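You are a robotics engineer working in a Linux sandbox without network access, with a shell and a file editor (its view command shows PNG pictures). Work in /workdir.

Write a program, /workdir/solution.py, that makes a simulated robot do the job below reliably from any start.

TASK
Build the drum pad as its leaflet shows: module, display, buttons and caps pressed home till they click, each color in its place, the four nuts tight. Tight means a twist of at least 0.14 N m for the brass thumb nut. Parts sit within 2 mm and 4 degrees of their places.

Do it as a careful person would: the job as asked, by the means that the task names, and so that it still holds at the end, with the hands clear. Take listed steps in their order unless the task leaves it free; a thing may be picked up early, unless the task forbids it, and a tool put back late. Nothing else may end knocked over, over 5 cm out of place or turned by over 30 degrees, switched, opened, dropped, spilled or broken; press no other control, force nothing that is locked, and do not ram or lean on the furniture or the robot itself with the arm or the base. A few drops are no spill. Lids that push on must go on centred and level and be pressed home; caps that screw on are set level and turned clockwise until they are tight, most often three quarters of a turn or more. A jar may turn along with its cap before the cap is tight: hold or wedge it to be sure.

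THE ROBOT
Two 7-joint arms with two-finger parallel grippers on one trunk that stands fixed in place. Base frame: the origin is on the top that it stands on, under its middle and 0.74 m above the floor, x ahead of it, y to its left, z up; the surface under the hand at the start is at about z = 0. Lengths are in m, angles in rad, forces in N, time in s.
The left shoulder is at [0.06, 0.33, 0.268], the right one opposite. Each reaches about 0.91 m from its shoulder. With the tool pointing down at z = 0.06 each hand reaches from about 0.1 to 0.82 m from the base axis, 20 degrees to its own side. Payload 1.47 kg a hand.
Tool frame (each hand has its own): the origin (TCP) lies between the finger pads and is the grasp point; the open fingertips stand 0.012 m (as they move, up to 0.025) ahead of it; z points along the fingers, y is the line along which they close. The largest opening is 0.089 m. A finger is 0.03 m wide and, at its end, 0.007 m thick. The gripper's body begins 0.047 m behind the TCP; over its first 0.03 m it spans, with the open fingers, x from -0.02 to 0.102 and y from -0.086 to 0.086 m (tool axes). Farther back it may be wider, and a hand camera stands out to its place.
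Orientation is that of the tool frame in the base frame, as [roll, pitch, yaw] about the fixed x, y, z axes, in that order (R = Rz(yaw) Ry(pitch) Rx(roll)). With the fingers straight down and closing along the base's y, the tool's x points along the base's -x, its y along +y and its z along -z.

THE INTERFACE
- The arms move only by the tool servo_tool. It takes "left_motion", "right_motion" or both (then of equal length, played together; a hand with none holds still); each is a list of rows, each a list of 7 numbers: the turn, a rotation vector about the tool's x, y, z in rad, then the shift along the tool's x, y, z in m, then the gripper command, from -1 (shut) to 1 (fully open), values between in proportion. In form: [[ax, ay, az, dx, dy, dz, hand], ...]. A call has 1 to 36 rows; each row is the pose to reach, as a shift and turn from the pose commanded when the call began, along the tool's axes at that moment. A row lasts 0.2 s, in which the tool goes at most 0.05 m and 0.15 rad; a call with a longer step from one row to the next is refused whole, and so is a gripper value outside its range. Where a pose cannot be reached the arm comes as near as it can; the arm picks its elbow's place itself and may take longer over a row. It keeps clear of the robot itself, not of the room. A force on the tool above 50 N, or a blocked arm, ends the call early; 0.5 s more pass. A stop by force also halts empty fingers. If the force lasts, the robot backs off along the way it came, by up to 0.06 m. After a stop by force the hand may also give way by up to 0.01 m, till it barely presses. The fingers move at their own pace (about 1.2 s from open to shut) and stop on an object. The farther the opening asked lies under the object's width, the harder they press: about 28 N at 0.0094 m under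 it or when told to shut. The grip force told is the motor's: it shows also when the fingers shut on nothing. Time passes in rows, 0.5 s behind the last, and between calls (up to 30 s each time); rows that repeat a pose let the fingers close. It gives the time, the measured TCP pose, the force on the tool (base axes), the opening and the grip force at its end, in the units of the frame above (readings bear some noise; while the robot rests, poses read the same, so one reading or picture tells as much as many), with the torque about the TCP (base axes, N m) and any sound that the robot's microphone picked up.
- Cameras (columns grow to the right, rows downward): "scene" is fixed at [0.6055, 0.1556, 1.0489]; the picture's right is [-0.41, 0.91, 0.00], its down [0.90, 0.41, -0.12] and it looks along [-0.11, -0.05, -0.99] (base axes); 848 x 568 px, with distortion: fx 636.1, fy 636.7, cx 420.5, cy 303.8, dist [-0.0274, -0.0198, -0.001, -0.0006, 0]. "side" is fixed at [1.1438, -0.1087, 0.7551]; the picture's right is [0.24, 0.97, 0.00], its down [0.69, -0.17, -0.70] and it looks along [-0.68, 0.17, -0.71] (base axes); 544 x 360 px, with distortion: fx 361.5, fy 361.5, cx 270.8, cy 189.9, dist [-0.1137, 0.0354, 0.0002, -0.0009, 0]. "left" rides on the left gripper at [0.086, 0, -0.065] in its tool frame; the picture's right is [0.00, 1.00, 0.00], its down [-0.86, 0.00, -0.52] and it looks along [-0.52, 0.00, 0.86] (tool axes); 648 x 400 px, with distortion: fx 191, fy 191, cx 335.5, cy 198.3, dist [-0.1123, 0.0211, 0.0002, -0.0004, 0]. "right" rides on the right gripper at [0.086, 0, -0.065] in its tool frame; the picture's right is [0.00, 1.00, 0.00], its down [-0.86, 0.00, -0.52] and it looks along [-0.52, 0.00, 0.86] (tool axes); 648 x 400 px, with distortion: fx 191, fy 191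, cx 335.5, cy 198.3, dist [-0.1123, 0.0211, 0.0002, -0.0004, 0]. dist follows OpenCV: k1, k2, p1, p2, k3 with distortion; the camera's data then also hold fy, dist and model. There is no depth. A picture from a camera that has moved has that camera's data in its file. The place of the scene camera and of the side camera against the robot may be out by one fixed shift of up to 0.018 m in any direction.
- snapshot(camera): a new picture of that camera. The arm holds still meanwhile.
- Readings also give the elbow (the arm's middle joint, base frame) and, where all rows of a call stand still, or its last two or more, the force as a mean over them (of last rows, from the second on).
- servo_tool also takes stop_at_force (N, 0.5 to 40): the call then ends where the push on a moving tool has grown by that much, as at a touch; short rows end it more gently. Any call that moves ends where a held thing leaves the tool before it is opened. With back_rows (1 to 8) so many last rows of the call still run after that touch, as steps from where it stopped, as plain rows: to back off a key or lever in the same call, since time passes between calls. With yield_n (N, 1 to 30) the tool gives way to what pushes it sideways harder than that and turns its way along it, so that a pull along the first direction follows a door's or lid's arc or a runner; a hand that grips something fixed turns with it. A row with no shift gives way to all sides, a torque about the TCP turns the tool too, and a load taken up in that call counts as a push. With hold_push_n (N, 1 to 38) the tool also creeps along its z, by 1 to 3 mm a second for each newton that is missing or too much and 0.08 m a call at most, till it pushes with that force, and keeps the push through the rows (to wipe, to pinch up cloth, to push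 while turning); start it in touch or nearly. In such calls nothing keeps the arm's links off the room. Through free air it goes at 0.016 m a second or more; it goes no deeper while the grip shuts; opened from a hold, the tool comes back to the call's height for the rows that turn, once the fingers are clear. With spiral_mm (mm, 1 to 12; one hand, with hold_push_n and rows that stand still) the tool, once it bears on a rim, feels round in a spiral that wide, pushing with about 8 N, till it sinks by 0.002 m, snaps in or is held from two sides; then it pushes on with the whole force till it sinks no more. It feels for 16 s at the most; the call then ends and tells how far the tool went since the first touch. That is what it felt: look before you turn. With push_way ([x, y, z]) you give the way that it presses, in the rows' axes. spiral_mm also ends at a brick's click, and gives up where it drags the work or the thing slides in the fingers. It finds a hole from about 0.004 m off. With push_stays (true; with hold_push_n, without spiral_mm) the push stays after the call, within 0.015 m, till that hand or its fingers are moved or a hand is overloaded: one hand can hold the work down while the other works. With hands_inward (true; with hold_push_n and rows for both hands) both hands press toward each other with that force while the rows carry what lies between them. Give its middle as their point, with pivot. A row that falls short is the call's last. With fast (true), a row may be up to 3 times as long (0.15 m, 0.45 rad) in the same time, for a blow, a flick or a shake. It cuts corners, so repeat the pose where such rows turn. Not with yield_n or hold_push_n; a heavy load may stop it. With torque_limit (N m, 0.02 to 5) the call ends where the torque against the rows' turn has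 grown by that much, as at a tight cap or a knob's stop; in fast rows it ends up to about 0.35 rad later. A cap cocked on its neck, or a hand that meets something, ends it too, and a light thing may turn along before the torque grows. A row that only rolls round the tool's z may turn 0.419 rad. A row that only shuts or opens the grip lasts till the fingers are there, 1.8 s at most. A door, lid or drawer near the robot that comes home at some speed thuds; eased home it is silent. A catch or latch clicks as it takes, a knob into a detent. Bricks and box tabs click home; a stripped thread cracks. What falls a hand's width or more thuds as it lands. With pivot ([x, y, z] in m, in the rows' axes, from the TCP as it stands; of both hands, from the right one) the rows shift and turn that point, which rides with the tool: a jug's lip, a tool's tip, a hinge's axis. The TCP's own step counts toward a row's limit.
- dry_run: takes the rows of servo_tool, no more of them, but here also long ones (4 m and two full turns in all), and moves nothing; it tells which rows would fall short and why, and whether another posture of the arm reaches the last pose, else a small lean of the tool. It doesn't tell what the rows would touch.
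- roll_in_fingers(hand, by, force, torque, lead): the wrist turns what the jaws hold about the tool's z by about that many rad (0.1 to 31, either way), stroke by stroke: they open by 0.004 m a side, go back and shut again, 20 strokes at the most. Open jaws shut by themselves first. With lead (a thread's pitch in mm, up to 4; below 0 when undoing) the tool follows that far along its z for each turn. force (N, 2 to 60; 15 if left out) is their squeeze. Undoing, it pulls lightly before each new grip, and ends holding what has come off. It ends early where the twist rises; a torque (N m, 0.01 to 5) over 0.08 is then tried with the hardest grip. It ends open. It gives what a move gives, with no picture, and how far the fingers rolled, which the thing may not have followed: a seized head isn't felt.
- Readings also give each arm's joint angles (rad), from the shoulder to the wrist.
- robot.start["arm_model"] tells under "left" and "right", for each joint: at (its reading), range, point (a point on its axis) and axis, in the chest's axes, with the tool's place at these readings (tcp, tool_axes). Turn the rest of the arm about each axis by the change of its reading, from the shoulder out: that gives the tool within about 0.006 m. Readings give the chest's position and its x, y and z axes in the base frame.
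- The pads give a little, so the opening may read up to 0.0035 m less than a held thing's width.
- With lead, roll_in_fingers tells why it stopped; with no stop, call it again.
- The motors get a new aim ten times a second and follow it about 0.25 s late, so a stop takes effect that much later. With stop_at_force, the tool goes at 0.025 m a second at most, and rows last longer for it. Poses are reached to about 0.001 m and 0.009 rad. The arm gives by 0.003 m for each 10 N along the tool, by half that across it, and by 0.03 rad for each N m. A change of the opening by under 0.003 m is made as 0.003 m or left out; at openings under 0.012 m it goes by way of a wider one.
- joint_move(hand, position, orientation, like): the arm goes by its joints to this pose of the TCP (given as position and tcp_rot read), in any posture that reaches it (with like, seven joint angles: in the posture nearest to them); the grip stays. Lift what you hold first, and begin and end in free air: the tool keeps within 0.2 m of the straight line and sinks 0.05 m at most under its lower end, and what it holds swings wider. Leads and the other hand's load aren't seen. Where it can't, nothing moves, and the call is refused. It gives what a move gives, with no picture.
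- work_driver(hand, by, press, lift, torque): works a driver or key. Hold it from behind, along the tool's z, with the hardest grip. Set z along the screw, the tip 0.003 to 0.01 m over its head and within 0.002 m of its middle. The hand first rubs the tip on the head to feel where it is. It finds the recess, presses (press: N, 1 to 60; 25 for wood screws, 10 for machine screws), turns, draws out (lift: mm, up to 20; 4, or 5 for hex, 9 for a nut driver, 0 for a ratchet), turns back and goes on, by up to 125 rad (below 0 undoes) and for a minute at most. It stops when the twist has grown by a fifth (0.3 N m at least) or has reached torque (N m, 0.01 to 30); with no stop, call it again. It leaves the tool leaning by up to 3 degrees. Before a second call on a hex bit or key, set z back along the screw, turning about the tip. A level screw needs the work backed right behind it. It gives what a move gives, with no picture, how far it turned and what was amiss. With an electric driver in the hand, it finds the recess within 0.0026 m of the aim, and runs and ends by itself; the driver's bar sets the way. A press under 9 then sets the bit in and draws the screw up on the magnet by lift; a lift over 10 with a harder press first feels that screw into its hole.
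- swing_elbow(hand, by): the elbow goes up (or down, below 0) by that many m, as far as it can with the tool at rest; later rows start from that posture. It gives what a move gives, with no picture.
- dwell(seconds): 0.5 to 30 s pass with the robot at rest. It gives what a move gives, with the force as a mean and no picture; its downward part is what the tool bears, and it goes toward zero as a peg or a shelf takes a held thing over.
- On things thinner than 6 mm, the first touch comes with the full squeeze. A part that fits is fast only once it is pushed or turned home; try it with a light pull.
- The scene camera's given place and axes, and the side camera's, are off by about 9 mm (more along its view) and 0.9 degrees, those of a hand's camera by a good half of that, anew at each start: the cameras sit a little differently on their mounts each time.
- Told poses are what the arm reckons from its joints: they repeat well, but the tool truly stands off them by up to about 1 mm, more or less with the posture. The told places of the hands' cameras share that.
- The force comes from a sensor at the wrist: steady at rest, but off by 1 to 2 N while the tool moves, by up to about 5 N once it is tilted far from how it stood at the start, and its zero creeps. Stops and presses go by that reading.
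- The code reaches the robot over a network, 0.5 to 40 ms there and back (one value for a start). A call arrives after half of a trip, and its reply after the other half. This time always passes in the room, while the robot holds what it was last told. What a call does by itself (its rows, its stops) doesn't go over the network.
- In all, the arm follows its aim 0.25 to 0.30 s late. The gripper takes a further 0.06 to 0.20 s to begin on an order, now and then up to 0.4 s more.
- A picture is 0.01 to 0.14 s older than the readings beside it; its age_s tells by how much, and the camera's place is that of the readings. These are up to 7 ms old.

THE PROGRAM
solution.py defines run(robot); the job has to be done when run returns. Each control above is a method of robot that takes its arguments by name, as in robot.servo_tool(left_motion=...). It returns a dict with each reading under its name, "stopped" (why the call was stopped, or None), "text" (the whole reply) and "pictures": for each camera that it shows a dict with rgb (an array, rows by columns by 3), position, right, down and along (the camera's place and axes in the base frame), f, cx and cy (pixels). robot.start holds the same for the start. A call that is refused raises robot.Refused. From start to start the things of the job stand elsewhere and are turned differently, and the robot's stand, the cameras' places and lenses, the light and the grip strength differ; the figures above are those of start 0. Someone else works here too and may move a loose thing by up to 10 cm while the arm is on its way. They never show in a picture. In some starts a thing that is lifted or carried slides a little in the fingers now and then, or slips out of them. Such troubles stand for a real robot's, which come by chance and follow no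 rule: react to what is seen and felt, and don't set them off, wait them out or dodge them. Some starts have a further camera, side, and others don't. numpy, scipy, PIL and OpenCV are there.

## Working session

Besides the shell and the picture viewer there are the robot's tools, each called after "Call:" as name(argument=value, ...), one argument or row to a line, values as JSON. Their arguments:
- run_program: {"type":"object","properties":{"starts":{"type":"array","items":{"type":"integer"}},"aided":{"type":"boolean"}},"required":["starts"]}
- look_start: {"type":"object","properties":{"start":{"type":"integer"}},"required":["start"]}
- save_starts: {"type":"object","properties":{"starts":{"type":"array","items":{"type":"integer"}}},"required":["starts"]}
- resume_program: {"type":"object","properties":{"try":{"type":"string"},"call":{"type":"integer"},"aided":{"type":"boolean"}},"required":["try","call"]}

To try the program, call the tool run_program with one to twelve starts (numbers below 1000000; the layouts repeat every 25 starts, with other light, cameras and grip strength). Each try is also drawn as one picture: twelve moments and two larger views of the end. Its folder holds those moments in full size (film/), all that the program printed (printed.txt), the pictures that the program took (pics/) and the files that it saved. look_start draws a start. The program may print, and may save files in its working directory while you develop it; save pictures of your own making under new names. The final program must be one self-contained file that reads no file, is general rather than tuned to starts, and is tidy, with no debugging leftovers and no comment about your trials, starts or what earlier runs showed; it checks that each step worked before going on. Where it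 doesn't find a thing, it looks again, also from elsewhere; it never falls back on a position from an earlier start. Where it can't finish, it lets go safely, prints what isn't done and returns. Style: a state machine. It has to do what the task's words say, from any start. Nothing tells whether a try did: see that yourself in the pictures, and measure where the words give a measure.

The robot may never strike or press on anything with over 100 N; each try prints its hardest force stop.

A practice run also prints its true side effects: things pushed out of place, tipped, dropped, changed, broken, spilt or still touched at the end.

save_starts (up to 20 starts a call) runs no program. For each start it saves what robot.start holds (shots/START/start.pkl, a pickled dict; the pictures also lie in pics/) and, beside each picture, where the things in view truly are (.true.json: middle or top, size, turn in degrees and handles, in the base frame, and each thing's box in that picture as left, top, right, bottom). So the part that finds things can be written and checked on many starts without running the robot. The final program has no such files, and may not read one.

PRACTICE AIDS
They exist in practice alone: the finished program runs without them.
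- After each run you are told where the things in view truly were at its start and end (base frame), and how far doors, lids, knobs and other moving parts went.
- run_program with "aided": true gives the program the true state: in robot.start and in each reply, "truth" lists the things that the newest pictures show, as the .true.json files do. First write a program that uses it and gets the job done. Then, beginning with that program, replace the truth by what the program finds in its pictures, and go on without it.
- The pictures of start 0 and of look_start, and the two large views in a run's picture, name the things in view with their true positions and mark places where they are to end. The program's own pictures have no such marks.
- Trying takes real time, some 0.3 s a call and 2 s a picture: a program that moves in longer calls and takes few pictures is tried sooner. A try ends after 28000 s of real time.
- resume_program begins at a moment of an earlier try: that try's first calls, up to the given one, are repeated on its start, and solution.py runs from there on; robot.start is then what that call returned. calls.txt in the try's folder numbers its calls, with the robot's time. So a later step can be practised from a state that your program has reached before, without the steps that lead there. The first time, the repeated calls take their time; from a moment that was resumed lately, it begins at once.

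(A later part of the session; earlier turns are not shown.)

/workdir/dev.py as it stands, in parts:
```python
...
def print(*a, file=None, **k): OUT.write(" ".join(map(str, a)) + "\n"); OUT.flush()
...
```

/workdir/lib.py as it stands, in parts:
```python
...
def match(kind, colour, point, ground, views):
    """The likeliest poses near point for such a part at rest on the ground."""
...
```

```bash
cd /workdir; cat rec.py | head -40; cat > t73.py <<'EOF'
import pickle,numpy as np,cv2,sys
def load(d):
    f=open(d+'/rec.pkl','rb');R=[]
    while True:
        try:R.append(pickle.load(f))
        except EOFError:return R
def things(o):
    T=o.get('truth',[]);return T['things'] if isinstance(T,dict) else T
if __name__=='__main__':
    R=load('runs/028_start106');ims=[]
    for n in (142,149,238,245,247,249,254,275):
        name,kw,o=R[n]
        if name!='snapshot':print(n,name);continue
        p=R[n-1][2]
        print(n,p.get('right_position'),[(t['name'],t['centre'],t['yaw'],t['tilt']) for t in things(o) if 'plate' in t['name'] or 'displ' in t['name'] or 'board' in t['name']])
        im=cv2.imdecode(o['pictures'][kw['camera']]['rgb'],1)[...,::-1]
        if n in(149,238,247,249):ims.append(im)
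        if n==245:cv2.imwrite('v/b.png',im)
    cv2.imwrite('v/a.png',np.vstack([np.hstack(ims[:2]),np.hstack(ims[2:])]))
    print(things(R[149][2])[0])
EOF
python3 t73.py
```

```text
import pickle
def load(d):
    out=[];f=open(d+'/rec.pkl','rb')
    while True:
        try: out.append(pickle.load(f))
        except Exception: return out
def pic(p):
    import cv2
    p=dict(p)
    if p['rgb'].ndim<3: p['rgb']=cv2.imdecode(p['rgb'],1)
    return p
def things(o):
    T=o.get('truth',[]);return T['things'] if isinstance(T,dict) else T
def views(d,upto=10**9,first=0):
    import lib
    r=load(d)
    class Rb: start=r[0][2]
    arms={s:lib.Arm(Rb,s) for s in('left','right')};V=[]
    for k,(name,kw,o) in enumerate(r):
        if isinstance(o,tuple) or k>upto:continue
        if 'left_position' in o:
            for a in arms.values():a.read(o)
        if name=='snapshot' and k>=first:
            c=kw['camera'];v=lib.View(pic(o['pictures'][c]),arms.get(c));v.name=c;v.call=k;v.truth=things(o);v.w=arms[c].opening if c in arms else None;V.append(v)
    return arms,V,r
def draw(v,edges,scale=2,im=None,col=(255,0,255)):
    import cv2,numpy as np
    if im is None: im=cv2.resize(v.rgb.astype(np.uint8),None,fx=scale,fy=scale,interpolation=cv2.INTER_CUBIC)
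    for p in v.project(edges[:,:3]):
        if np.abs(p).max()<3000: cv2.circle(im,tuple(np.round(((p+.5)*scale-.5)*16).astype(int)),16,col,-1,cv2.LINE_AA,4)
    return im
142 [0.4732, -0.4104, 0.0999] [('encoder board', [0.485, -0.11, 0.045], 90.0, 0), ('face plate', [0.465, -0.41, 0.025], 90.0, 0), ('round display', [0.433, -0.111, 0.041], 90.0, 0)]
149 [0.4911, -0.1107, 0.104] [('encoder board', [0.485, -0.11, 0.045], 90.0, 0), ('face plate', [0.485, -0.11, 0.077], 90.0, 0), ('round display', [0.433, -0.111, 0.041], 90.0, 0)]
238 [0.4913, -0.1094, 0.1037] [('encoder board', [0.486, -0.109, 0.045], 91.0, 0), ('face plate', [0.485, -0.11, 0.073], 90.0, 9), ('round display', [0.434, -0.11, 0.041], 91.0, 0)]
245 [0.3042, -0.4438, 0.3596] [('encoder board', [0.485, -0.116, 0.045], 91.0, 0), ('face plate', [0.505, -0.13, 0.065], 79.0, 8), ('round display', [0.433, -0.117, 0.041], 91.0, 0)]
247 [0.491, -0.1104, 0.1024] [('encoder board', [0.485, -0.116, 0.045], 91.0, 0), ('face plate', [0.505, -0.13, 0.065], 79.0, 8), ('round display', [0.433, -0.117, 0.041], 91.0, 0)]
249 [0.5092, -0.1282, 0.1365] [('encoder board', [0.485, -0.116, 0.045], 91.0, 0), ('face plate', [0.505, -0.13, 0.065], 79.0, 8), ('round display', [0.433, -0.117, 0.041], 91.0, 0)]
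254 [0.4924, -0.1107, 0.1044] [('encoder board', [0.485, -0.116, 0.045], 91.0, 0), ('face plate', [0.5, -0.111, 0.081], -90.0, 6), ('round display', [0.433, -0.117, 0.041], 91.0, 0)]
275 servo_tool
{'name': 'encoder board', 'centre': [0.485, -0.11, 0.045], 'size': [0.18, 0.132, 0.044], 'yaw': 90.0, 'tilt': 0, 'foot_top_z': [0.023, 0.067]}
```

View /workdir/v/a.png

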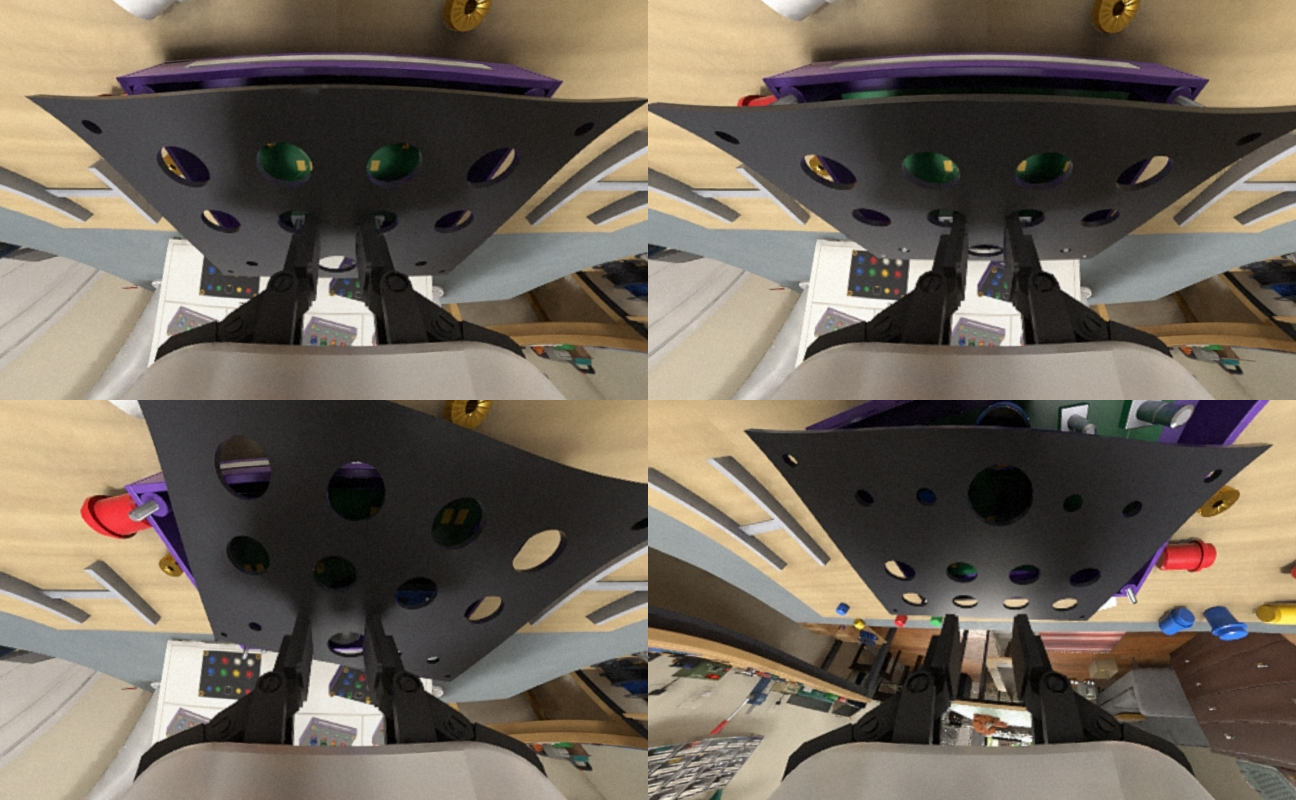

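```bash
cd /workdir; cat > t74.py <<'EOF'
# heights at which presses ended, per kind, and final xy offsets per arm
import glob,re,sys,collections,numpy as np
H=collections.defaultdict(list);XY=collections.defaultdict(list)
for d in sorted(glob.glob('runs/0*_start*/out.txt')):
    run=int(d[5:8])
    if run<int(sys.argv[1]):continue
    kind=None;ps=[];side='r'
    for l in open(d):
        if l.startswith('STATE'):
            w=l.split();st=w[3];kind=next((k for k in('board','plate','module','display','nut','button','cap') if k in w[5:]),None)
        m=re.match(r'\s+#\d+ [\d.]+ ([lr]) ',l)
        if m:side=m[1]
        if l.startswith('  held'):ps=[]
        m=re.match(r'  pressed calls \d+ over floor ([-\d.]+) (\w+)',l)
        if m and st.startswith('fit'):ps.append(float(m[1])-2)
        m=re.match(r'  height ([-\d.]+) clicked (\w+) xy \[\s*([-\d.]+)\s+([-\d.]+)',l)
        if m and ps:
            H[kind].append((d[5:-8],ps))
            if float(m[1])<8:XY[kind,side].append((float(m[3]),float(m[4]),len(ps)))
for k in('board','plate','module','display','nut','button','cap'):
    last=np.array([p[-1] for _,p in H[k]]);miss=np.array([x for _,p in H[k] for x in p[:-1]])
    print(k,len(last),'last',np.percentile(last,[0,5,50,95,100]).round(1),'miss',len(miss),np.percentile(miss,[0,5,50,95,100]).round(1) if len(miss) else '', sorted(collections.Counter(len(p) for _,p in H[k]).items()))
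    if k in('board','plate'):print([(d,np.round(p,1).tolist()) for d,p in H[k] if len(p)>1 or p[-1]>1.2])
for k,v in sorted(XY.items()):
    v=np.array(v);print(k,len(v),'mean',v[:,:2].mean(0).round(2),'sd',v[:,:2].std(0).round(2),'hopped',(v[:,2]>1).sum(),v[v[:,2]>1,:2].mean(0).round(2) if (v[:,2]>1).any() else '')
EOF
python3 t74.py 19; grep -n "def around" -A6 src/a_geometry.py
```

```text
board 31 last [-0.6 -0.2  0.3  1.1 11.4] miss 10 [4.4 4.5 7.1 8.7 9.2] [(1, 29), (5, 1), (7, 1)]
[('019_start64', [1.2]), ('021_start81', [8.1, 9.2, 8.2, 8.0, 7.4, 4.4, 11.4]), ('021_start81', [6.8, 6.8, 6.3, 4.7, 0.1])]
plate 30 last [0.  0.  0.3 0.8 2.6] miss 7 [2.3 2.4 2.6 7.1 9. ] [(1, 28), (2, 1), (7, 1)]
[('021_start71', [9.0, 0.8]), ('028_start106', [2.6, 2.8, 2.3, 2.6, 2.5, 2.5, 2.6])]
module 31 last [-0.7 -0.2  0.3  4.2  6.8] miss 12 [7.1 7.2 7.7 8.  8.1] [(1, 27), (2, 1), (3, 1), (5, 1), (6, 1)]
display 36 last [-1.  -0.9 -0.4  7.   7.7] miss 70 [5.9 6.1 6.9 7.7 7.8] [(1, 19), (3, 4), (4, 5), (5, 2), (6, 1), (7, 4), (11, 1)]
nut 115 last [3.6 4.3 4.7 5.  6.8] miss 50 [ 8.5  8.7 10.4 11.1 11.3] [(1, 93), (2, 2), (3, 13), (4, 6), (5, 1)]
button 224 last [-1.3 -0.8 -0.3  0.8  3.8] miss 141 [24.  24.4 25.3 26.6 28. ] [(1, 166), (2, 6), (3, 22), (4, 29), (5, 1)]
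cap 113 last [-3.9 -3.3 -0.9  0.2  1.6] miss 3 [ 9.8  9.8  9.9 11.6 11.8] [(1, 111), (2, 1), (3, 1)]
('board', 'l') 26 mean [0.23 0.13] sd [0.61 0.51] hopped 1 [-2.11  2.32]
('board', 'r') 4 mean [-0.28 -0.18] sd [0.18 0.34] hopped 0 
('button', 'l') 142 mean [-0.2   0.07] sd [0.5  0.35] hopped 29 [-0.22  0.16]
('button', 'r') 82 mean [-0.28  0.05] sd [0.49 0.28] hopped 29 [-0.47  0.2 ]
('cap', 'l') 9 mean [ 0.33 -0.02] sd [1.   0.31] hopped 0 
('cap', 'r') 104 mean [0.44 0.01] sd [0.73 0.5 ] hopped 2 [ 0.3  -0.01]
('display', 'l') 18 mean [-0.29 -0.04] sd [0.39 0.4 ] hopped 4 [-0.52 -0.02]
('display', 'r') 13 mean [-0.13  0.33] sd [0.43 0.42] hopped 8 [-0.2   0.55]
('module', 'l') 4 mean [-0.08 -0.35] sd [0.5  0.32] hopped 1 [-0.83 -0.78]
('module', 'r') 27 mean [0.21 0.24] sd [0.38 0.35] hopped 3 [-0.06  0.2 ]
('nut', 'l') 30 mean [-0.29  0.3 ] sd [0.58 0.47] hopped 3 [-1.21  0.94]
('nut', 'r') 85 mean [-0.51  0.07] sd [0.67 0.48] hopped 19 [-1.21  0.37]
('plate', 'r') 29 mean [ 0.28 -0.07] sd [0.34 0.33] hopped 1 [1.07 0.45]
168:def around(radius, count):
169-    """The origin, then points on a level circle about it whose radius is given in mm."""
170-    return np.r_[[np.zeros(3)], ring(0, 0, 0, radius, count)[:, :3]]
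171-
172-
173-def line(start, end, count):
174-    """Samples of a straight edge given in mm, in the form of ring()."""
```

```bash
cd /workdir; cat src/e_parts.py
```

```text
# ------------------------------------------------------------------------------------------------
# Finding the small parts
# ------------------------------------------------------------------------------------------------

EVEN = np.array([1.2 * MM, 1.2 * MM, 1e-5, 1e-4, 1e-4, 0.1])
ASKEW = np.array([1.2 * MM, 1.2 * MM, 1.2 * MM, 0.12, 0.12, 0.12])
SEATED = np.array([0.6 * MM, 0.6 * MM, 1.5 * MM, 0.02, 0.02, 0.03])
GRASPED = np.array([1.2 * MM, 1e-5, 1e-5, 1e-4, 1e-4, 0.1])


class Part:
    """A small part as it was seen.

    score tells how well its shape suited the pictures, and lead by how much better than any other
    guess. freedom is how far a fit may move it, and nothing of it shows below the height floor.
    """

    def __init__(self, kind, colour, pose, score=0.0):
        self.kind, self.colour, self.pose, self.score = kind, colour, pose, score
        self.shape, self.freedom, self.lead, self.floor = SHAPES[kind], EVEN, 0.0, -np.inf

    def at(self, pose):
        moved = copy.copy(self)
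        moved.pose = pose
        return moved

    def edges(self, view):
        edges, bold = self.shape.edges(self.pose.local(view.camera.p))
        edges = placed(edges, self.pose)
        seen = view.sees(edges[:, :3]) & (edges[:, 2] > self.floor)
        return edges[seen], bold[seen]

    @property
    def skin(self):
        return self.pose(self.shape.skin)


def ramp(value, low, high):
    return np.clip((value - low) / (high - low), 0, 1).astype(np.float32)


def paint(view, mat):
    """Gives a view its layers: how much each pixel has each colour, and the edges' directions."""
    pixels = view.project(mat[view.sees(mat)])
    over_mat = np.zeros_like(view.clear)
    over_mat[tuple(pixels.T[::-1].astype(int))] = 1
    over_mat = cv2.morphologyEx(over_mat, cv2.MORPH_CLOSE, np.ones((11, 11)))
    wood = view.sample(pixels)
    wood = wood[(wood[:, 2] < 0.87 * wood[:, 1]) & (wood[:, 2] > 0.55 * wood[:, 1])
                & (wood[:, 0] > wood[:, 1]) & (wood[:, 0] < 1.4 * wood[:, 1]) & (wood[:, 0] < 250)]
    wood = np.median(wood / wood[:, 1:2], 0) if len(wood) > 40 else np.array([1.19, 1, 0.74])
    rgb = cv2.GaussianBlur(view.rgb, (0, 0), 0.6)
    r, g, b = np.moveaxis(np.log((rgb + 6) / (175 * wood + 6)).astype(np.float32), -1, 0)
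    a, c = r - g, b - g
    backdrop = cv2.medianBlur(view.rgb[..., 2].astype(np.uint8), 91 if view.arm else 61)
    gleam = np.log((rgb[..., 2] + 6) / (backdrop + 6.0))
    grey = ramp(c, 0.04, 0.13) * ramp(c, 0.6, 0.4) * ramp(abs(a + 0.1), 0.35, 0.2)
    gold = ramp(c, -0.12, -0.35) * ramp(a, -0.45, -0.3) * ramp(a + 0.2 * c, 0.3, 0.15)
    warm = ramp(a + 0.2 * c, -0.16, -0.06)
    blue = ramp(c, 0.36, 0.6) * ramp(a, -0.05, -0.25)
    tints = {
        "red": ramp(a, 0.2, 0.55) * ramp(c, -0.15, 0.05) * ramp(c, 0.7, 0.5),
        "green": ramp(a, -0.3, -0.6) * ramp(c, 0.25, 0.05), "blue": blue,
        "yellow": gold * (1 - 0.6 * warm), "brass": gold * (0.4 + 0.6 * warm),
        "white": grey * ramp(gleam + 0.5 * over_mat, 0.1, 0.33),
        "slate": np.maximum(blue, grey * ramp(gleam, -0.25, -0.6))}
    view.tints = {colour: (255 * tint).astype(np.uint8) for colour, tint in tints.items()}
    view.shade = g.copy()
    shades = np.stack([0.5 * g, a, 1.3 * c], -1)
    dx, dy = (cv2.Sobel(shades, -1, *order, scale=1 / 8) for order in ((1, 0), (0, 1)))
    field = np.stack([(dx * dx - dy * dy).sum(2), 2 * (dx * dy).sum(2)], -1)
    field /= np.linalg.norm(field, axis=2, keepdims=True) + 0.028 ** 2
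    view.fields = [cv2.GaussianBlur(field * view.clear[..., None], (0, 0), s) for s in (0.6, 1.5)]


def sharpness(view, point):
    """Pixels a mm at point, counting less toward the picture's rim."""
    local = view.camera.local(point)
    return view.focus[0] * MM / np.linalg.norm(local, axis=-1) * np.sqrt(abs(unit(local)[..., 2]))


def shifted_points(part, points, steps):
    """Points of the part after each small shift and turn of it."""
    reach = points @ part.pose.R.T
    return part.pose.p + steps[:, None, :3] + reach + np.cross(steps[:, None, 3:], reach)


def hole_merit(part, view, steps):
    """For each step, whether the end that faces the view is dark in its middle as it should be."""
    eye = unit(part.pose.local(view.camera.p))
    end = np.sign(eye[2])
    reach = around(5.5, 6) + UP * end * part.shape.height / 2
    points = shifted_points(part, reach, steps)
    shades = view.sample(view.project(points), view.shade)
    dark = ramp(np.median(shades[:, 1:], axis=1) - shades[:, 0], 0.08, 0.4)
    merit = 2 * dark - 1 if end in part.shape.holes else -dark
    return merit * ramp(abs(eye[2]), 0.25, 0.55) * view.sees(points[0]).all()


def suit(part, views, steps=np.zeros((1, 6)), blur=False):
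    """For each small shift and turn of the part, how well its edges suit the pictures."""
    total, weight = np.zeros(len(steps)), 1e-9
    for view in views:
        edges, bold = part.edges(view)
        if not bold.any():
            continue
        points, scale = edges[:, :3], sharpness(view, part.pose.p)
        ways = np.concatenate([np.broadcast_to(np.eye(3)[:, None], (3,) + points.shape),
                               np.cross(np.eye(3)[:, None], points - part.pose.p),
                               [edges[:, 3:], 0 * points]])
        pixels = view.project(points + 1e-4 * ways)
        slopes = (pixels[:7] - pixels[7]) / 1e-4
        normal = unit(slopes[6])[:, ::-1] * [1, -1]
        double = np.c_[normal[:, 0] ** 2 - normal[:, 1] ** 2, 2 * normal.prod(1)]
        pixels = pixels[7] + np.tensordot(steps, slopes[:6], 1)
        merit = np.einsum("sek,ek->s", view.sample(pixels, view.fields[blur]), double)
        for side in (1, -1):
            beside = pixels[:, bold] + side * (1.3 + 1.2 * scale * blur) * normal[bold]
            merit += side * view.tint(beside, part.colour).sum(1)
        middle = (pixels[:, bold] + pixels.mean(1, keepdims=True)) / 2
        merit += 0.5 * (view.tint(middle, part.colour) - 0.7).sum(1)
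        if part.shape.holes and not blur:
            merit += 5 * hole_merit(part, view, steps)
        total += merit * scale
        weight += (bold.sum() + 0.3 * (~bold).sum()) * scale
    return total / weight / 2


SCATTER = np.random.default_rng(0).standard_normal((5, 150, 6)) * np.sign(np.arange(150))[:, None]


def unrest(part, ground, steps):
    """For each step, by how much the part would sink into the ground or lack support."""
    points = shifted_points(part, part.shape.skin[::3], steps)
    sunk = (ground.widened(-3)(points) - points[..., 2]).max(1)
    gaps = points[..., 2] - ground.widened(3)(points)
    sides = [(points[0] - part.pose.p) @ level(a * 60 * DEG) > 2 * MM for a in range(6)]
    hanging = np.max([gaps[:, side].min(1) for side in sides], 0)
    return np.maximum(sunk - 0.8 * MM, 0) + np.maximum(hanging - MM, 0)


def improve(part, views, spread, ground=None):
    """The part moved, within a few times spread, to where it suits the pictures best."""
    def merit(steps, blur):
        scores = suit(part, views, steps, blur)
        return scores - 40 * unrest(part, ground, steps) if ground else scores

    for scatter, size in zip(SCATTER, (1, 0.7, 0.5, 0.3, 0.15)):
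        steps = scatter * spread * size
        if not part.shape.box:
            steps[:, 3:] -= np.outer(steps[:, 3:] @ part.pose.axis, part.pose.axis)
        part = part.at(part.pose.nudged(steps[np.argsort(-merit(steps, size > 0.5))[:5]].mean(0)))
    part.score = float(merit(np.zeros((1, 6)), False)[0])
    return part


def polish(part, views, freedom, reaches=(1.5, 1)):
    """The part fitted to a fraction of a pixel."""
    start = part.pose
    for reach in reaches:
        pose, edges = part.pose, [e[bold] for e, bold in map(part.edges, views)]
        traced = [view.trace(e, reach) for view, e in zip(views, edges)]
        points = [pose.local(e[:, :3]) for e in edges]
        moved = start.step_to(pose)

        def residuals(step):
            return np.concatenate([edge_misfit(view, pose.nudged(step)(p), t)
                                   for view, p, t in zip(views, points, traced)])

        part = part.at(pose.nudged(
            least_squares(residuals, 6, lambda s: (moved + s) / freedom, 0.5, 2)))
    return part


def turn_to_tab(part, views):
    """A display turned so that its gold tab lies where the pictures show it; others as they are."""
    if part.kind != "display":
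        return part
    angles = np.arange(-50, 50.1, 2) * DEG
    spots = part.pose(np.array([9, 10.5, 12])[:, None, None] * MM * level(angles - np.pi / 2)
                      + UP * (part.shape.height / 2 + 0.7 * MM))
    gold = np.full(len(angles), 1e-6)
    for view in views:
        r, _, b = np.moveaxis(view.sample(view.project(spots)), -1, 0)
        gold += np.maximum(r - 1.5 * b, 0).sum(0) * sharpness(view, part.pose.p)
    gold = ramp(gold / gold.max(), 0.3, 0.7)
    return part.at(part.pose * Pose.flat((0, 0, 0), gold @ angles / gold.sum()))


def groove(part, view):
    """How deep a dark ring shows on the near side of the part's top, as around a nut's collar."""
    ways = level(heading(part.pose.local(view.camera.p)) + np.linspace(-0.8, 0.8, 7))
    spots = np.arange(4, 8.6, 0.5)[:, None, None] * MM * ways + UP * part.shape.height / 2
    shades = view.sample(view.project(part.pose(spots)), view.shade).mean(1)
    rims = np.minimum(np.maximum.accumulate(shades), np.maximum.accumulate(shades[::-1])[::-1])
    return (rims - shades).max()


def in_fingers(part, view):
    """The pose of a held part in the tool's frame, as the hand's view shows it."""
    views = [view.in_tool_frame()]
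    fit = improve(part, views, GRASPED)
    if part.shape.holes:
        upturned = improve(part.at(part.pose * Pose(R=turn([np.pi, 0, 0]))), views, GRASPED)
        fit = upturned if upturned.score > fit.score - 0.05 else fit
    reaches = (6, 4, 2.5, 1.5, 1) if part.shape.box else (4, 2.5, 1.5, 1)
    return polish(fit, views, 2 * GRASPED, reaches).pose


def attitudes(kind, askew):
    """The ways in which a part can rest on even ground, or askew against a step."""
    yaws = np.arange(0, 360, 15) * DEG
    if SHAPES[kind].box:
        leans = [turn(level(a) * 25 * DEG) for a in yaws[::4]] if askew else [np.eye(3)]
        return [lean @ turn(UP * a) for lean in leans for a in yaws]
    lying = (84, 65, 108) if kind == "button" else (90, 55, 125)
    tipped = ([(25, yaws[::3]), (155, yaws[::3]), (lying[1], yaws), (lying[2], yaws)] if askew
              else [(0, [0]), (180, [0]), (lying[0], yaws)])
    return [turn(UP * a) @ turn([0, tilt * DEG, 0]) for tilt, headings in tipped for a in headings]


def alike(a, b, angle=40 * DEG):
    """Whether two parts are of one kind and turned much the same way."""
    axes = slice(0 if a.shape.box else 2, 3)
    return a.kind == b.kind and (a.pose.R * b.pose.R).sum(0)[axes].min() > np.cos(angle)


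def match(kind, colour, point, ground, views):
    """The likeliest poses near point for such a part at rest on the ground."""
    shape = SHAPES[kind]
    size = np.abs(shape.skin).max()
    ticks = np.arange(-8, 9) * 2 * MM
    shifts = np.array([(x, y, 0, 0, 0, 0) for x in ticks for y in ticks
                       if np.hypot(x, y) < 0.6 * size + 2 * MM])
    levels = np.unique(ground(point + ring(0, 0, 0, size / MM + 6, 16)[:, :3]))
    fits = []
    for askew in (False, True)[:len(levels)]:
        rough = []
        for axes in attitudes(kind, askew):
            part = Part(kind, colour, Pose(point, axes).at_height(shape.depth(axes)))
            points = shifted_points(part, shape.skin[::3], shifts)
            rises = np.maximum((ground.widened(-3)(points) - points[..., 2]).max(1), levels[0])
            if not askew:
                rises = levels[np.abs(rises[:, None] - levels).argmin(1)]
            steps = shifts + np.outer(rises, [0, 0, 1, 0, 0, 0])
            scores = suit(part, views[:3], steps, True)
            rough.append(Part(kind, colour, part.pose.nudged(steps[scores.argmax()]), scores.max()))
        starts = []
        for part in sorted(rough, key=lambda part: -part.score):
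            if len(starts) < 4 and part.score > 0.2 and not any(alike(part, s) for s in starts):
                starts.append(part)
        for part in starts:
            part.freedom = ASKEW if askew else EVEN
            fit = improve(part, views, part.freedom, ground)
            fit.score -= 0.025 * askew
            if kind == "nut" and fit.pose.tilt < 35 * DEG:
                fit.score -= np.mean([groove(fit, view) for view in views])
            fits.append(fit)
    return fits


def match_seat(kind, colour, seat, ground, views):
    """The likeliest poses for such a part that has dropped into that seat."""
    part = Part(kind, colour, seat)
    part.freedom, part.floor = SEATED, ground.widened(-4)(seat.p) - MM
    return [improve(part.at(seat.raised(rise * MM)), views, SEATED) for rise in (1, 5, 9)]


def blobs(views, grid, cell):
    """Places on a grid of points where the views agree on a colour, the clearest first."""
    weights = [view.sees(grid) * sharpness(view, grid) ** 2 for view in views]
    pixels = [view.project(grid) for view in views]
    found = []
    for colour in KINDS:
        share = sum(w * view.tint(p, colour)
                    for view, w, p in zip(views, weights, pixels)) / (sum(weights) + 0.05)
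        core = ndimage.gaussian_filter(share, 4 * MM / cell)
        rise = core - 0.8 * ndimage.gaussian_filter(share, 20 * MM / cell)
        peaks = (rise == ndimage.maximum_filter(rise, int(18 * MM / cell))) & (rise > 0.2)
        found += list(zip(rise[peaks], itertools.repeat(colour), grid[peaks]))
    return sorted(found, key=lambda blob: -blob[0])


def identify(colour, point, ground, views, seats):
    """The part of that colour near point, on the ground or in one of the free seats, or None."""
    fits = [fit for kind in KINDS[colour] for fit in match(kind, colour, point, ground, views)]
    fits += [fit for kind, seat in seats if kind in KINDS[colour] and apart(seat.p, point) < 0.02
             for fit in match_seat(kind, colour, seat, ground, views)]
    if not fits:
        return None
    best = max(fits, key=lambda fit: fit.score)
    best.lead = best.score - max([fit.score for fit in fits if not alike(fit, best)], default=0)
    best = polish(turn_to_tab(best, views), views, best.freedom, (1.5, 1, 1))
    best.floor = -np.inf
    return best
```

```bash
cd /workdir; sed -n '/^def edge_misfit/,$p' src/c_view.py; grep -n "^[A-Z_]* = " src/c_view.py; cat e2.py; ls runs/028_start106/st | sort -n | tr '\n' ' '
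```

```text
def edge_misfit(view, points, traced, camera=None):
    pixels, normal, found = traced
    return ((view.project(points, camera) - pixels) * normal).sum(1)[found]


LEVEL = np.array([0.02, 0.02, 1e-5, 1e-5, 1e-5, 0.2])
LIFTED = np.array([0.02, 0.02, 0.005, 1e-5, 1e-5, 0.2])
LOOSE = np.array([0.02, 0.02, 0.005, 0.05, 0.05, 0.2])
ADRIFT = np.array([0.03, 0.03, 0.02, 0.2, 0.2, 0.2])


def fit_edges(edges, pose, views, freedom=LEVEL, reaches=(4, 2.5, 1.5, 1.5)):
    """Fits a pose to the pictures' edges. Gives it and the share of seen edges that agree."""
    start = pose
    for reach in reaches:
        traced = [view.trace(placed(edges, pose), reach) for view in views]
        moved = start.step_to(pose)

        def residuals(step):
            points = pose.nudged(step)(edges[:, :3])
            return np.concatenate([edge_misfit(v, points, t) for v, t in zip(views, traced)])

        step = least_squares(residuals, 6, lambda s: (moved + s) / freedom, 0.2 + reach / 5, 3)
        agree = (np.abs(residuals(step)) < 0.8).sum()
        pose = pose.nudged(step)
    seen = sum(view.sees(pose(edges[:, :3])).sum() for view in views)
    return pose, agree / max(seen, 0.25 * len(edges))


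def find_panel(name, view, near, radius=0.05):
    """A panel's pose in one close picture and the share of its edges that agree."""
    panel, fits = PANELS[name], []
    yaws = near.yaw + np.arange(-6, 7, 1.5) * DEG
    for rise in (0, -6 * MM, 6 * MM, -12 * MM, 12 * MM):
        rough = search_panel(panel, view, near.p + UP * rise, radius, yaws, 2 * MM)
        fits.append(fit_edges(panel.edges, rough, [view], LOOSE, (5, 3, 2, 1.5)))
        if fits[-1][1] > 0.8:
            break
    return max(fits, key=lambda fit: fit[1])


def find_held_panel(name, view, near):
    """The pose of a panel that hangs in the fingers, and the share of its edges that agree."""
    fits = []
    for shift in around(3, 6):
        fits.append(fit_edges(PANELS[name].edges, near.shifted(shift), [view], LOOSE,
                              (8, 5, 3, 2, 1.5, 1.2)))
        if fits[-1][1] > 0.8:
            break
    return max(fits, key=lambda fit: fit[1])


def adjust(arm, panels, traces, tips, noise):
    """One fit of mount, arm height and panels to traced edges. Gives the panels and the misfit."""
    off = np.r_[MOUNT.step_to(arm.mount), arm.bias[2]]

    def unpack(x):
        return arm.mount.nudged(x[:6]), UP * x[6], {
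            name: panels[name].nudged(np.r_[step[:2], 0, 0, 0, step[2]])
            for name, step in zip(panels, x[7:].reshape(-1, 3))}

    def residuals(x):
        mount, rise, poses = unpack(x)
        points = {name: pose(PANELS[name].edges[:, :3]) - rise for name, pose in poses.items()}
        return np.concatenate(
            [edge_misfit(v, points[name], t, v.tool * mount) for v, name, t in traces]
            + [edge_misfit(v, v.tool(FINGERTIPS[:, :3]), t, v.tool * mount) for v, t in tips])

    x = least_squares(residuals, 7 + 3 * len(panels), lambda x: (off + x[:7]) / MOUNT_SPREAD, noise)
    misfit = np.percentile(np.abs(residuals(x)), 75)
    arm.mount, rise, panels = unpack(x)
    arm.bias = arm.bias + rise
    return panels, misfit


def calibrate(arm, views, shown, panels):
    """Calibrates a hand's camera on its views, of which each shows the named panel well or None."""
    traces, arm.mount, arm.bias = [], MOUNT, np.zeros(3)
    for view, name in zip(views, shown):
        pose, share = find_panel(name, view, panels[name]) if name else (None, 0)
        if share > 0.65:
            traces.append((view, name, view.trace(placed(PANELS[name].edges, pose), 1.5)))
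    if len(traces) < 2:
        return panels, np.inf
    panels, misfit = adjust(arm, {name: panels[name] for _, name, _ in traces}, traces, [], 5)
    for reach in (3, 2, 1.5):
        for view in views:
            view.mask_hand()
        traces = [(view, name, view.trace(placed(PANELS[name].edges, pose), reach))
                  for view in views for name, pose in panels.items()]
        tips = [(view, view.trace(placed(FINGERTIPS, view.tool), reach, False)) for view in views]
        panels, misfit = adjust(arm, panels, [t for t in traces if t[2][2].sum() > 20], tips,
                                0.2 + reach / 5)
    return panels, misfit


152:LEVEL = np.array([0.02, 0.02, 1e-5, 1e-5, 1e-5, 0.2])
153:LIFTED = np.array([0.02, 0.02, 0.005, 1e-5, 1e-5, 0.2])
154:LOOSE = np.array([0.02, 0.02, 0.005, 0.05, 0.05, 0.2])
155:ADRIFT = np.array([0.03, 0.03, 0.02, 0.2, 0.2, 0.2])
def run(robot):
    global FIRM, HARDEST
    c = robot.start['clock']
    n = {108: 63, 207: 129, 677: 413, 1213: 818}[int(c)]
    robot = Recorder(robot); instrument()
    job, name = load_job('/workdir/runs/021_start70/st/%d_take_part.pkl' % n, robot); robot.n = n
    job.turned = 0; job.planner = Planner(job.bench, job.arms)
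    left = len(job.todo) - (2 if n == 63 else 1)
    def stop(job, name):
        global FIRM, HARDEST
        FIRM, HARDEST = (32, 47) if job.setbacks else (10, 10)
        return len(job.todo) <= left
    globals()['STOP'] = stop
    f = Arm.open_to
    def open_to(arm, w):
        f(arm, w)
        if w > 0 and job.turned > 22 and not job.setbacks: raise Setback('made up')
    Arm.open_to = open_to
    job.survey = getattr(job, name); job.run()
0_survey.pkl 48_take_panel.pkl 56_fit_panel.pkl 70_inspect.pkl 79_take_part.pkl 82_fit_part.pkl 97_press.pkl 98_inspect.pkl 104_take_part.pkl 107_fit_part.pkl 137_press.pkl 138_take_panel.pkl 147_fit_panel.pkl 236_fit_panel.pkl 238_recover.pkl 241_recover.pkl 244_search.pkl 245_take_panel.pkl 252_fit_panel.pkl 254_recover.pkl 264_take_panel.pkl 274_fit_panel.pkl 276_recover.pkl 284_take_panel.pkl 291_recover.pkl 294_take_panel.pkl 301_recover.pkl 304_take_panel.pkl 311_recover.pkl 316_take_panel.pkl 323_recover.pkl 326_take_panel.pkl 333_recover.pkl 335_finish.pkl 
```

```bash
cd /workdir; sed -n '1,/^def edge_misfit/p' src/c_view.py; sed -n '/^class Pose/,/^def pointing/p' src/a_geometry.py | grep -n "def \|^class" | tr -s ' ' | tr '\n' ';'
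```

```text
# ------------------------------------------------------------------------------------------------
# Pictures
# ------------------------------------------------------------------------------------------------

class View:
    """A picture with its camera. A hand camera's place follows from the tool's and its mount."""

    def __init__(self, picture, arm=None):
        self.rgb = np.asarray(picture["rgb"], np.float32)
        self.focus = np.array([picture["f"], picture.get("fy", picture["f"])])
        self.middle = np.array([picture["cx"], picture["cy"]])
        self.lens = np.array(picture.get("dist", np.zeros(5)), float)
        self.told = Pose(picture["position"],
                         np.stack([picture[k] for k in ("right", "down", "along")], 1))
        self.arm, self.reading = arm, arm.reading if arm else None
        self.boxes = hand_boxes(arm.opening)[:7] if arm else []
        self.tints = self.shade = self.fields = None
        self.mask_hand()

    def mask_hand(self):
        clear = np.ones(self.rgb.shape[:2], np.uint8)
        for low, high in self.boxes:
            corners = self.project(self.tool(box_points(low, high, 0.02)))
            cv2.fillConvexPoly(clear, cv2.convexHull(corners.astype(np.int32)), 0)
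        self.clear = cv2.erode(clear, np.ones((5, 5)), borderValue=0)

    @property
    def tool(self):
        return self.reading.shifted(self.arm.bias)

    def in_tool_frame(self):
        view = copy.copy(self)
        view.reading = Pose(-self.arm.bias)
        return view

    def hide(self, points):
        """Leaves out what these points cover."""
        pixels = self.project(points).astype(np.int32)
        cv2.fillConvexPoly(self.clear, cv2.convexHull(pixels), 0)
        self.clear = cv2.erode(self.clear, np.ones((3, 3)))

    @property
    def camera(self):
        return self.tool * self.arm.mount if self.arm else self.told

    def project(self, points, camera=None):
        local = (camera or self.camera).local(points)
        flat = local[..., :2] / np.maximum(local[..., 2:], 1e-3)
        flat = flat / np.maximum(np.linalg.norm(flat, axis=-1, keepdims=True) / 3, 1)
        return self._distort(flat) * self.focus + self.middle

    def _distort(self, flat):
        k1, k2, p1, p2, k3 = self.lens
        x, y = flat[..., 0], flat[..., 1]
        r2 = x * x + y * y
        gain = 1 + r2 * (k1 + r2 * (k2 + r2 * k3))
        return np.stack([x * gain + 2 * p1 * x * y + p2 * (r2 + 2 * x * x),
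                         y * gain + 2 * p2 * x * y + p1 * (r2 + 2 * y * y)], -1)

    def sample(self, pixels, layer=None):
        """Values of the picture, or of a layer of its size, at pixels of any shape."""
        layer = self.rgb if layer is None else layer
        flat = np.asarray(pixels, np.float32).reshape(-1, 2)
        padded = np.resize(flat, (len(flat) // 512 + 1, 512, 2))
        values = cv2.remap(layer, padded, None, cv2.INTER_LINEAR)
        values = values.reshape(-1, *layer.shape[2:])[:len(flat)]
        return values.reshape(np.shape(pixels)[:-1] + layer.shape[2:])

    def tint(self, pixels, colour):
        """How much these pixels have that colour, from 0 to 1."""
        return self.sample(pixels, self.tints[colour]) / np.float32(255)

    def sees(self, points):
        """Whether points lie in the useful part of the picture and not behind the hand."""
        ahead = unit(self.camera.local(points))[..., 2] > 0.52
        return ahead & (self.sample(self.project(points), self.clear) > 0)

    def trace(self, edges, reach, masked=True):
        """For edge samples, the nearby picture edge: its pixel, the normal, whether it's found."""
        points = edges[:, :3]
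        pixels = self.project(points)
        along = unit(self.project(points + edges[:, 3:] * 1e-4) - pixels)
        normal = along[:, ::-1] * [1, -1]
        steps = np.arange(-reach - 1, reach + 1.01, 0.5)
        comb = pixels[:, None] + steps[:, None] * normal[:, None]
        profile = sum(self.sample(comb + k * along[:, None]) for k in (-1, 0, 1)) / 3
        slope = np.linalg.norm(profile[:, 2:] - profile[:, :-2], axis=2)
        steps = steps[2:-2]
        before, here, after = slope[:, :-2], slope[:, 1:-1], slope[:, 2:]
        merit = here * (here >= before) * (here >= after) * np.exp(-0.5 * (steps / reach) ** 2)
        best = (np.arange(len(points)), merit.argmax(1))
        bend = np.minimum(before[best] - 2 * here[best] + after[best], -1e-3)
        offset = steps[best[1]] + np.clip(0.25 * (before[best] - after[best]) / bend, -0.5, 0.5)
        found = (merit[best] > 3.5) & (self.sees(points) | (not masked))
        return pixels + offset[:, None] * normal, normal, found


def ground_grid(centre, half, cell, z):
    """Points of a level square grid; x grows with the columns and y with the rows."""
    ticks = np.arange(-int(half / cell), int(half / cell) + 1) * cell
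    x, y = np.meshgrid(centre[0] + ticks, centre[1] + ticks)
    return np.stack([x, y, np.full_like(x, z)], -1)


def edge_field(view, grid):
    """Edges of the picture laid onto a grid, as cosine and sine of twice their direction."""
    top = view.sample(view.project(grid))
    top = np.log(cv2.GaussianBlur(top, (0, 0), 0.7) + 25)
    dx, dy = (cv2.Sobel(top, -1, *order, scale=1 / 8) for order in ((1, 0), (0, 1)))
    field = np.stack([(dy * dy - dx * dx).sum(2), -2 * (dx * dy).sum(2)], -1)
    field /= np.linalg.norm(field, axis=2, keepdims=True) + 0.05 ** 2
    seen = cv2.erode(view.sees(grid).astype(np.uint8), np.ones((3, 3)))
    return cv2.GaussianBlur(field * seen[..., None], (0, 0), 0.7)


def search_panel(panel, view, centre, radius, yaws, cell):
    """The level pose at centre's height, within radius and at one of yaws, that suits best."""
    margin = int(np.hypot(*panel.size) / 2 / cell) + 2
    half = (int(radius / cell) + margin + 0.5) * cell
    layers = [(edge_field(view, ground_grid(centre, half, cell, centre[2] + z)),
               panel.edges[np.isclose(panel.edges[:, 2], z)]) for z in np.unique(panel.edges[:, 2])]
    grid = ground_grid(centre, half, cell, centre[2])
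    tint = np.where(view.sees(grid), panel.tint(view.sample(view.project(grid))), 0.3)
    size = len(grid) - 2 * margin

    def gathered(layer, points, pose):
        cells = np.round(pose(points)[:, :2] / cell).astype(int) + margin
        return (layer[row:row + size, column:column + size] for column, row in cells)

    best, best_score = None, -np.inf
    for yaw in yaws:
        pose = Pose.flat((0, 0, 0), yaw)
        score = 0
        for field, edges in layers:
            double = 2 * (np.arctan2(edges[:, 4], edges[:, 3]) + yaw)
            ways = np.c_[np.cos(double), np.sin(double)].astype(np.float32)
            for patch, way in zip(gathered(field, edges[:, :3], pose), ways):
                score = score + patch[..., 0] * way[0] + patch[..., 1] * way[1]
        share = sum(gathered(tint, panel.face, pose)) / len(panel.face)
        score = score / len(panel.edges) * (0.2 + share)
        row, column = np.unravel_index(score.argmax(), score.shape)
        if score[row, column] > best_score:
            best, best_score = Pose.flat(grid[row + margin, column + margin], yaw), score.max()
    return best


def edge_misfit(view, points, traced, camera=None):
1:class Pose:;4: def __init__(self, p=(0, 0, 0), R=np.eye(3)):;8: def flat(p, yaw):;11: def __call__(self, points):;14: def __mul__(self, other):;17: def local(self, points):;20: def inverse(self):;23: def shifted(self, by):;26: def raised(self, by):;29: def at_height(self, z):;32: def nudged(self, step):;36: def step_to(self, other):;39: def near(self, other, distance, angle):;44: def yaw(self):;48: def axis(self):;52: def tilt(self):;56:class Poses:;59: def __init__(self, p, R):;63: def of(*poses):;66: def __len__(self):;69: def __getitem__(self, index):;72: def __call__(self, points):;75: def __mul__(self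, pose):;78: def raised(self, by):;82:def ring(u, v, z, radius, count):;89:def around(radius, count):;94:def line(start, end, count):;101:def frame(u, v, z, width, depth, across, along):;109:def placed(edges, pose):;113:def box_points(low, high, spacing):;121:def least_squares(residuals, count, firmness, noise, rounds=4):;
```

```bash
cd /workdir; cat > t75.py <<'EOF'
import glob,re,sys,collections,numpy as np
R=collections.defaultdict(list)
for d in sorted(glob.glob('runs/0*_start*/out.txt')):
    run=int(d[5:8])
    if run<int(sys.argv[1]):continue
    for l in open(d):
        if l.startswith('STATE'):
            w=l.split();kind=next((k for k in('board','plate','module','display','nut','button','cap') if k in w[5:]),None);looks=0
        if ' look ' in l:looks+=1
        m=re.match(r'  part sc ([\d.]+) lead ([-\d.]+) tilt (\d+).*ERR \[\s*([-\d.]+)\s+([-\d.]+)\s+([-\d.]+)\s*\] tilt ([\d.]+)/(\d+)',l)
        if m:R[kind].append([*map(float,m.groups()),looks,run,int(d.split('start')[1][:-8])])
for k in('nut','cap','button','display','module'):
    v=np.array(R[k])
    if not len(v):continue
    e=np.hypot(v[:,3],v[:,4]);bad=(e>1.8)|(abs(v[:,6]-v[:,7])>25)
    for name,sel in(('up',v[:,7]<30),('lying',(v[:,7]>=30)&(v[:,7]<150)),('down',v[:,7]>=150)):
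        if sel.any():print(k,name,sel.sum(),'lead',np.percentile(v[sel,1],[0,10,50,90]).round(2),'bad',(bad&sel).sum(),[(r[1],int(r[6]),int(r[7]),round(float(np.hypot(r[3],r[4])),1),int(r[8]),int(r[10])) for r in v[bad&sel].tolist()][:14])
EOF
python3 t75.py 19; ./lg 28 127 | sed -n '/inspect the brass/,$p' | grep -v "board ERR\|plate ERR\|pressed" | head -34 | cut -c1-130
```

```text
nut up 136 lead [0.12 0.19 0.27 0.33] bad 2 [(0.28, 0, 0, 2.1, 2, 66), (0.32, 0, 0, 2.1, 2, 66)]
nut lying 36 lead [0.01 0.06 0.09 0.18] bad 11 [(0.15, 90, 90, 2.1, 2, 64), (0.16, 90, 90, 2.7, 2, 66), (0.07, 90, 90, 2.8, 2, 127), (0.03, 90, 90, 2.3, 4, 127), (0.06, 90, 90, 2.1, 2, 127), (0.07, 90, 90, 1.9, 2, 127), (0.01, 90, 90, 2.2, 4, 127), (0.06, 90, 90, 2.6, 2, 127), (0.06, 90, 90, 3.0, 2, 127), (0.06, 90, 90, 2.7, 2, 127), (0.02, 90, 90, 3.1, 4, 127)]
nut down 32 lead [0.01 0.03 0.08 0.27] bad 1 [(0.02, 0, 180, 0.6, 4, 118)]
button up 246 lead [0.03 0.15 0.25 0.31] bad 13 [(0.33, 0, 0, 2.0, 2, 60), (0.37, 0, 0, 2.1, 2, 60), (0.31, 0, 0, 2.0, 2, 63), (0.28, 0, 0, 1.8, 2, 63), (0.16, 0, 0, 2.1, 2, 63), (0.29, 0, 0, 1.9, 2, 66), (0.11, 0, 0, 2.3, 2, 66), (0.33, 0, 0, 2.8, 2, 66), (0.27, 0, 0, 1.9, 2, 66), (0.28, 0, 0, 2.3, 2, 66), (0.32, 0, 0, 2.4, 2, 66), (0.27, 0, 0, 2.5, 2, 66), (0.26, 0, 0, 2.0, 2, 72)]
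button lying 193 lead [0.03 0.17 0.28 0.34] bad 12 [(0.3, 84, 84, 2.0, 2, 60), (0.41, 84, 84, 1.8, 2, 63), (0.27, 84, 84, 2.3, 2, 63), (0.32, 84, 84, 2.3, 2, 63), (0.34, 81, 84, 2.6, 2, 63), (0.37, 84, 84, 2.6, 2, 66), (0.05, 84, 63, 6.1, 2, 66), (0.22, 84, 84, 2.4, 2, 66), (0.27, 84, 84, 2.1, 2, 66), (0.36, 84, 84, 1.9, 2, 66), (0.16, 84, 84, 2.0, 2, 67), (0.03, 84, 106, 2.1, 4, 112)]
button down 1 lead [0.34 0.34 0.34 0.34] bad 0 []
display up 44 lead [0.02 0.04 0.06 0.09] bad 2 [(0.06, 0, 0, 2.0, 2, 63), (0.11, 0, 0, 2.1, 2, 66)]
module up 39 lead [0.2  0.23 0.26 0.29] bad 2 [(0.28, 0, 0, 2.0, 2, 63), (0.24, 0, 0, 2.2, 2, 66)]
module lying 2 lead [0.22 0.22 0.22 0.22] bad 0 []
#195 272.3 inspect the brass nut at (-100, -72)
 part sc 0.90 lead 0.26 tilt 0 l stage c5.0 pick(l11 r0) put(l12 R0.73) ERR [ 0.7 -0.2 -0.5] tilt 0.0/0 yaw -131.00
#202 284.9 take_part the brass nut at (-100, -72)
#205 293.9 set_down the brass nut at (-100, -72)
#210 302.0 inspect the brass nut at (-100, -72)
SETBACK the brass nut at (-100, -72) there is no way to take it
#225 325.5 recover the brass nut at (-100, -72)
#230 332.7 inspect the brass nut at (-100, -72)
 part sc 0.90 lead 0.22 tilt 0 r FIT c0.2 pick(l0 r0) put(l0 R0.53) ERR [ 0.18 -0.08 -0.5 ] tilt 0.0/0 yaw 151.00
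#234 337.9 take_part the brass nut at (-100, -72)
#238 345.9 fit_part the brass nut at (-100, -72)
 in_fingers [-0.5 -0. ]
 held [-0.35 0. 21.91] [-0. -0. -0.13] ERR [-0.39 -0.17 -0.21] tilt 0.1/1 yaw 151.01
 height 4.6 clicked False xy [-1.27 -0.07]
#283 385.9 screw the brass nut at (-100, -72)
#328 464.1 inspect the brass nut at (100, 72)
 part sc 0.91 lead 0.37 tilt 0 l FIT c0.2 pick(l0 r0) put(l0 R0.46) ERR [ 0.05 -0.01 -0.5 ] tilt 0.0/0 yaw 19.00
#335 473.7 take_part the brass nut at (100, 72)
#338 480.4 fit_part the brass nut at (100, 72)
 in_fingers [-0.4 -0. ]
 held [-0.43 0. 22.37] [ 0. 0. -0.35] ERR [ 0.03 0.22 -0.4 ] tilt 0.1/1 yaw 17.79
 height 4.7 clicked False xy [ 0.11 -0.08]
#352 495.4 screw the brass nut at (100, 72)
#392 577.3 inspect the brass nut at (100, -72)
 part sc 0.72 lead 0.05 tilt 179 l stage c29.1 pick(l-7 r0) put(l70 R0.51) ERR [ 0.49 0.81 -0.5 ] tilt 180.0/180 yaw -63.00
#400 588.9 take_part the brass nut at (100, -72)
#405 600.8 set_down the brass nut at (100, -72)
#413 614.0 inspect the brass nut at (100, -72)
 part sc 0.61 lead 0.07 tilt 89 l stage c8.1 pick(l-7 r0) put(l70 R0.51) ERR [-2.33 -1.56 0.71] tilt 90.0/90 yaw -88.49
#417 619.0 take_part the brass nut at (100, -72)
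#420 628.3 set_down the brass nut at (100, -72)
#428 641.7 inspect the brass nut at (100, -72)
 part sc 0.75 lead 0.02 tilt 179 l stage c28.5 pick(l-7 r0) put(l70 R0.51) ERR [-0.06 0.16 -0.49] tilt 180.0/180 yaw -95.00
#442 661.7 inspect the brass nut at (100, -72)
```

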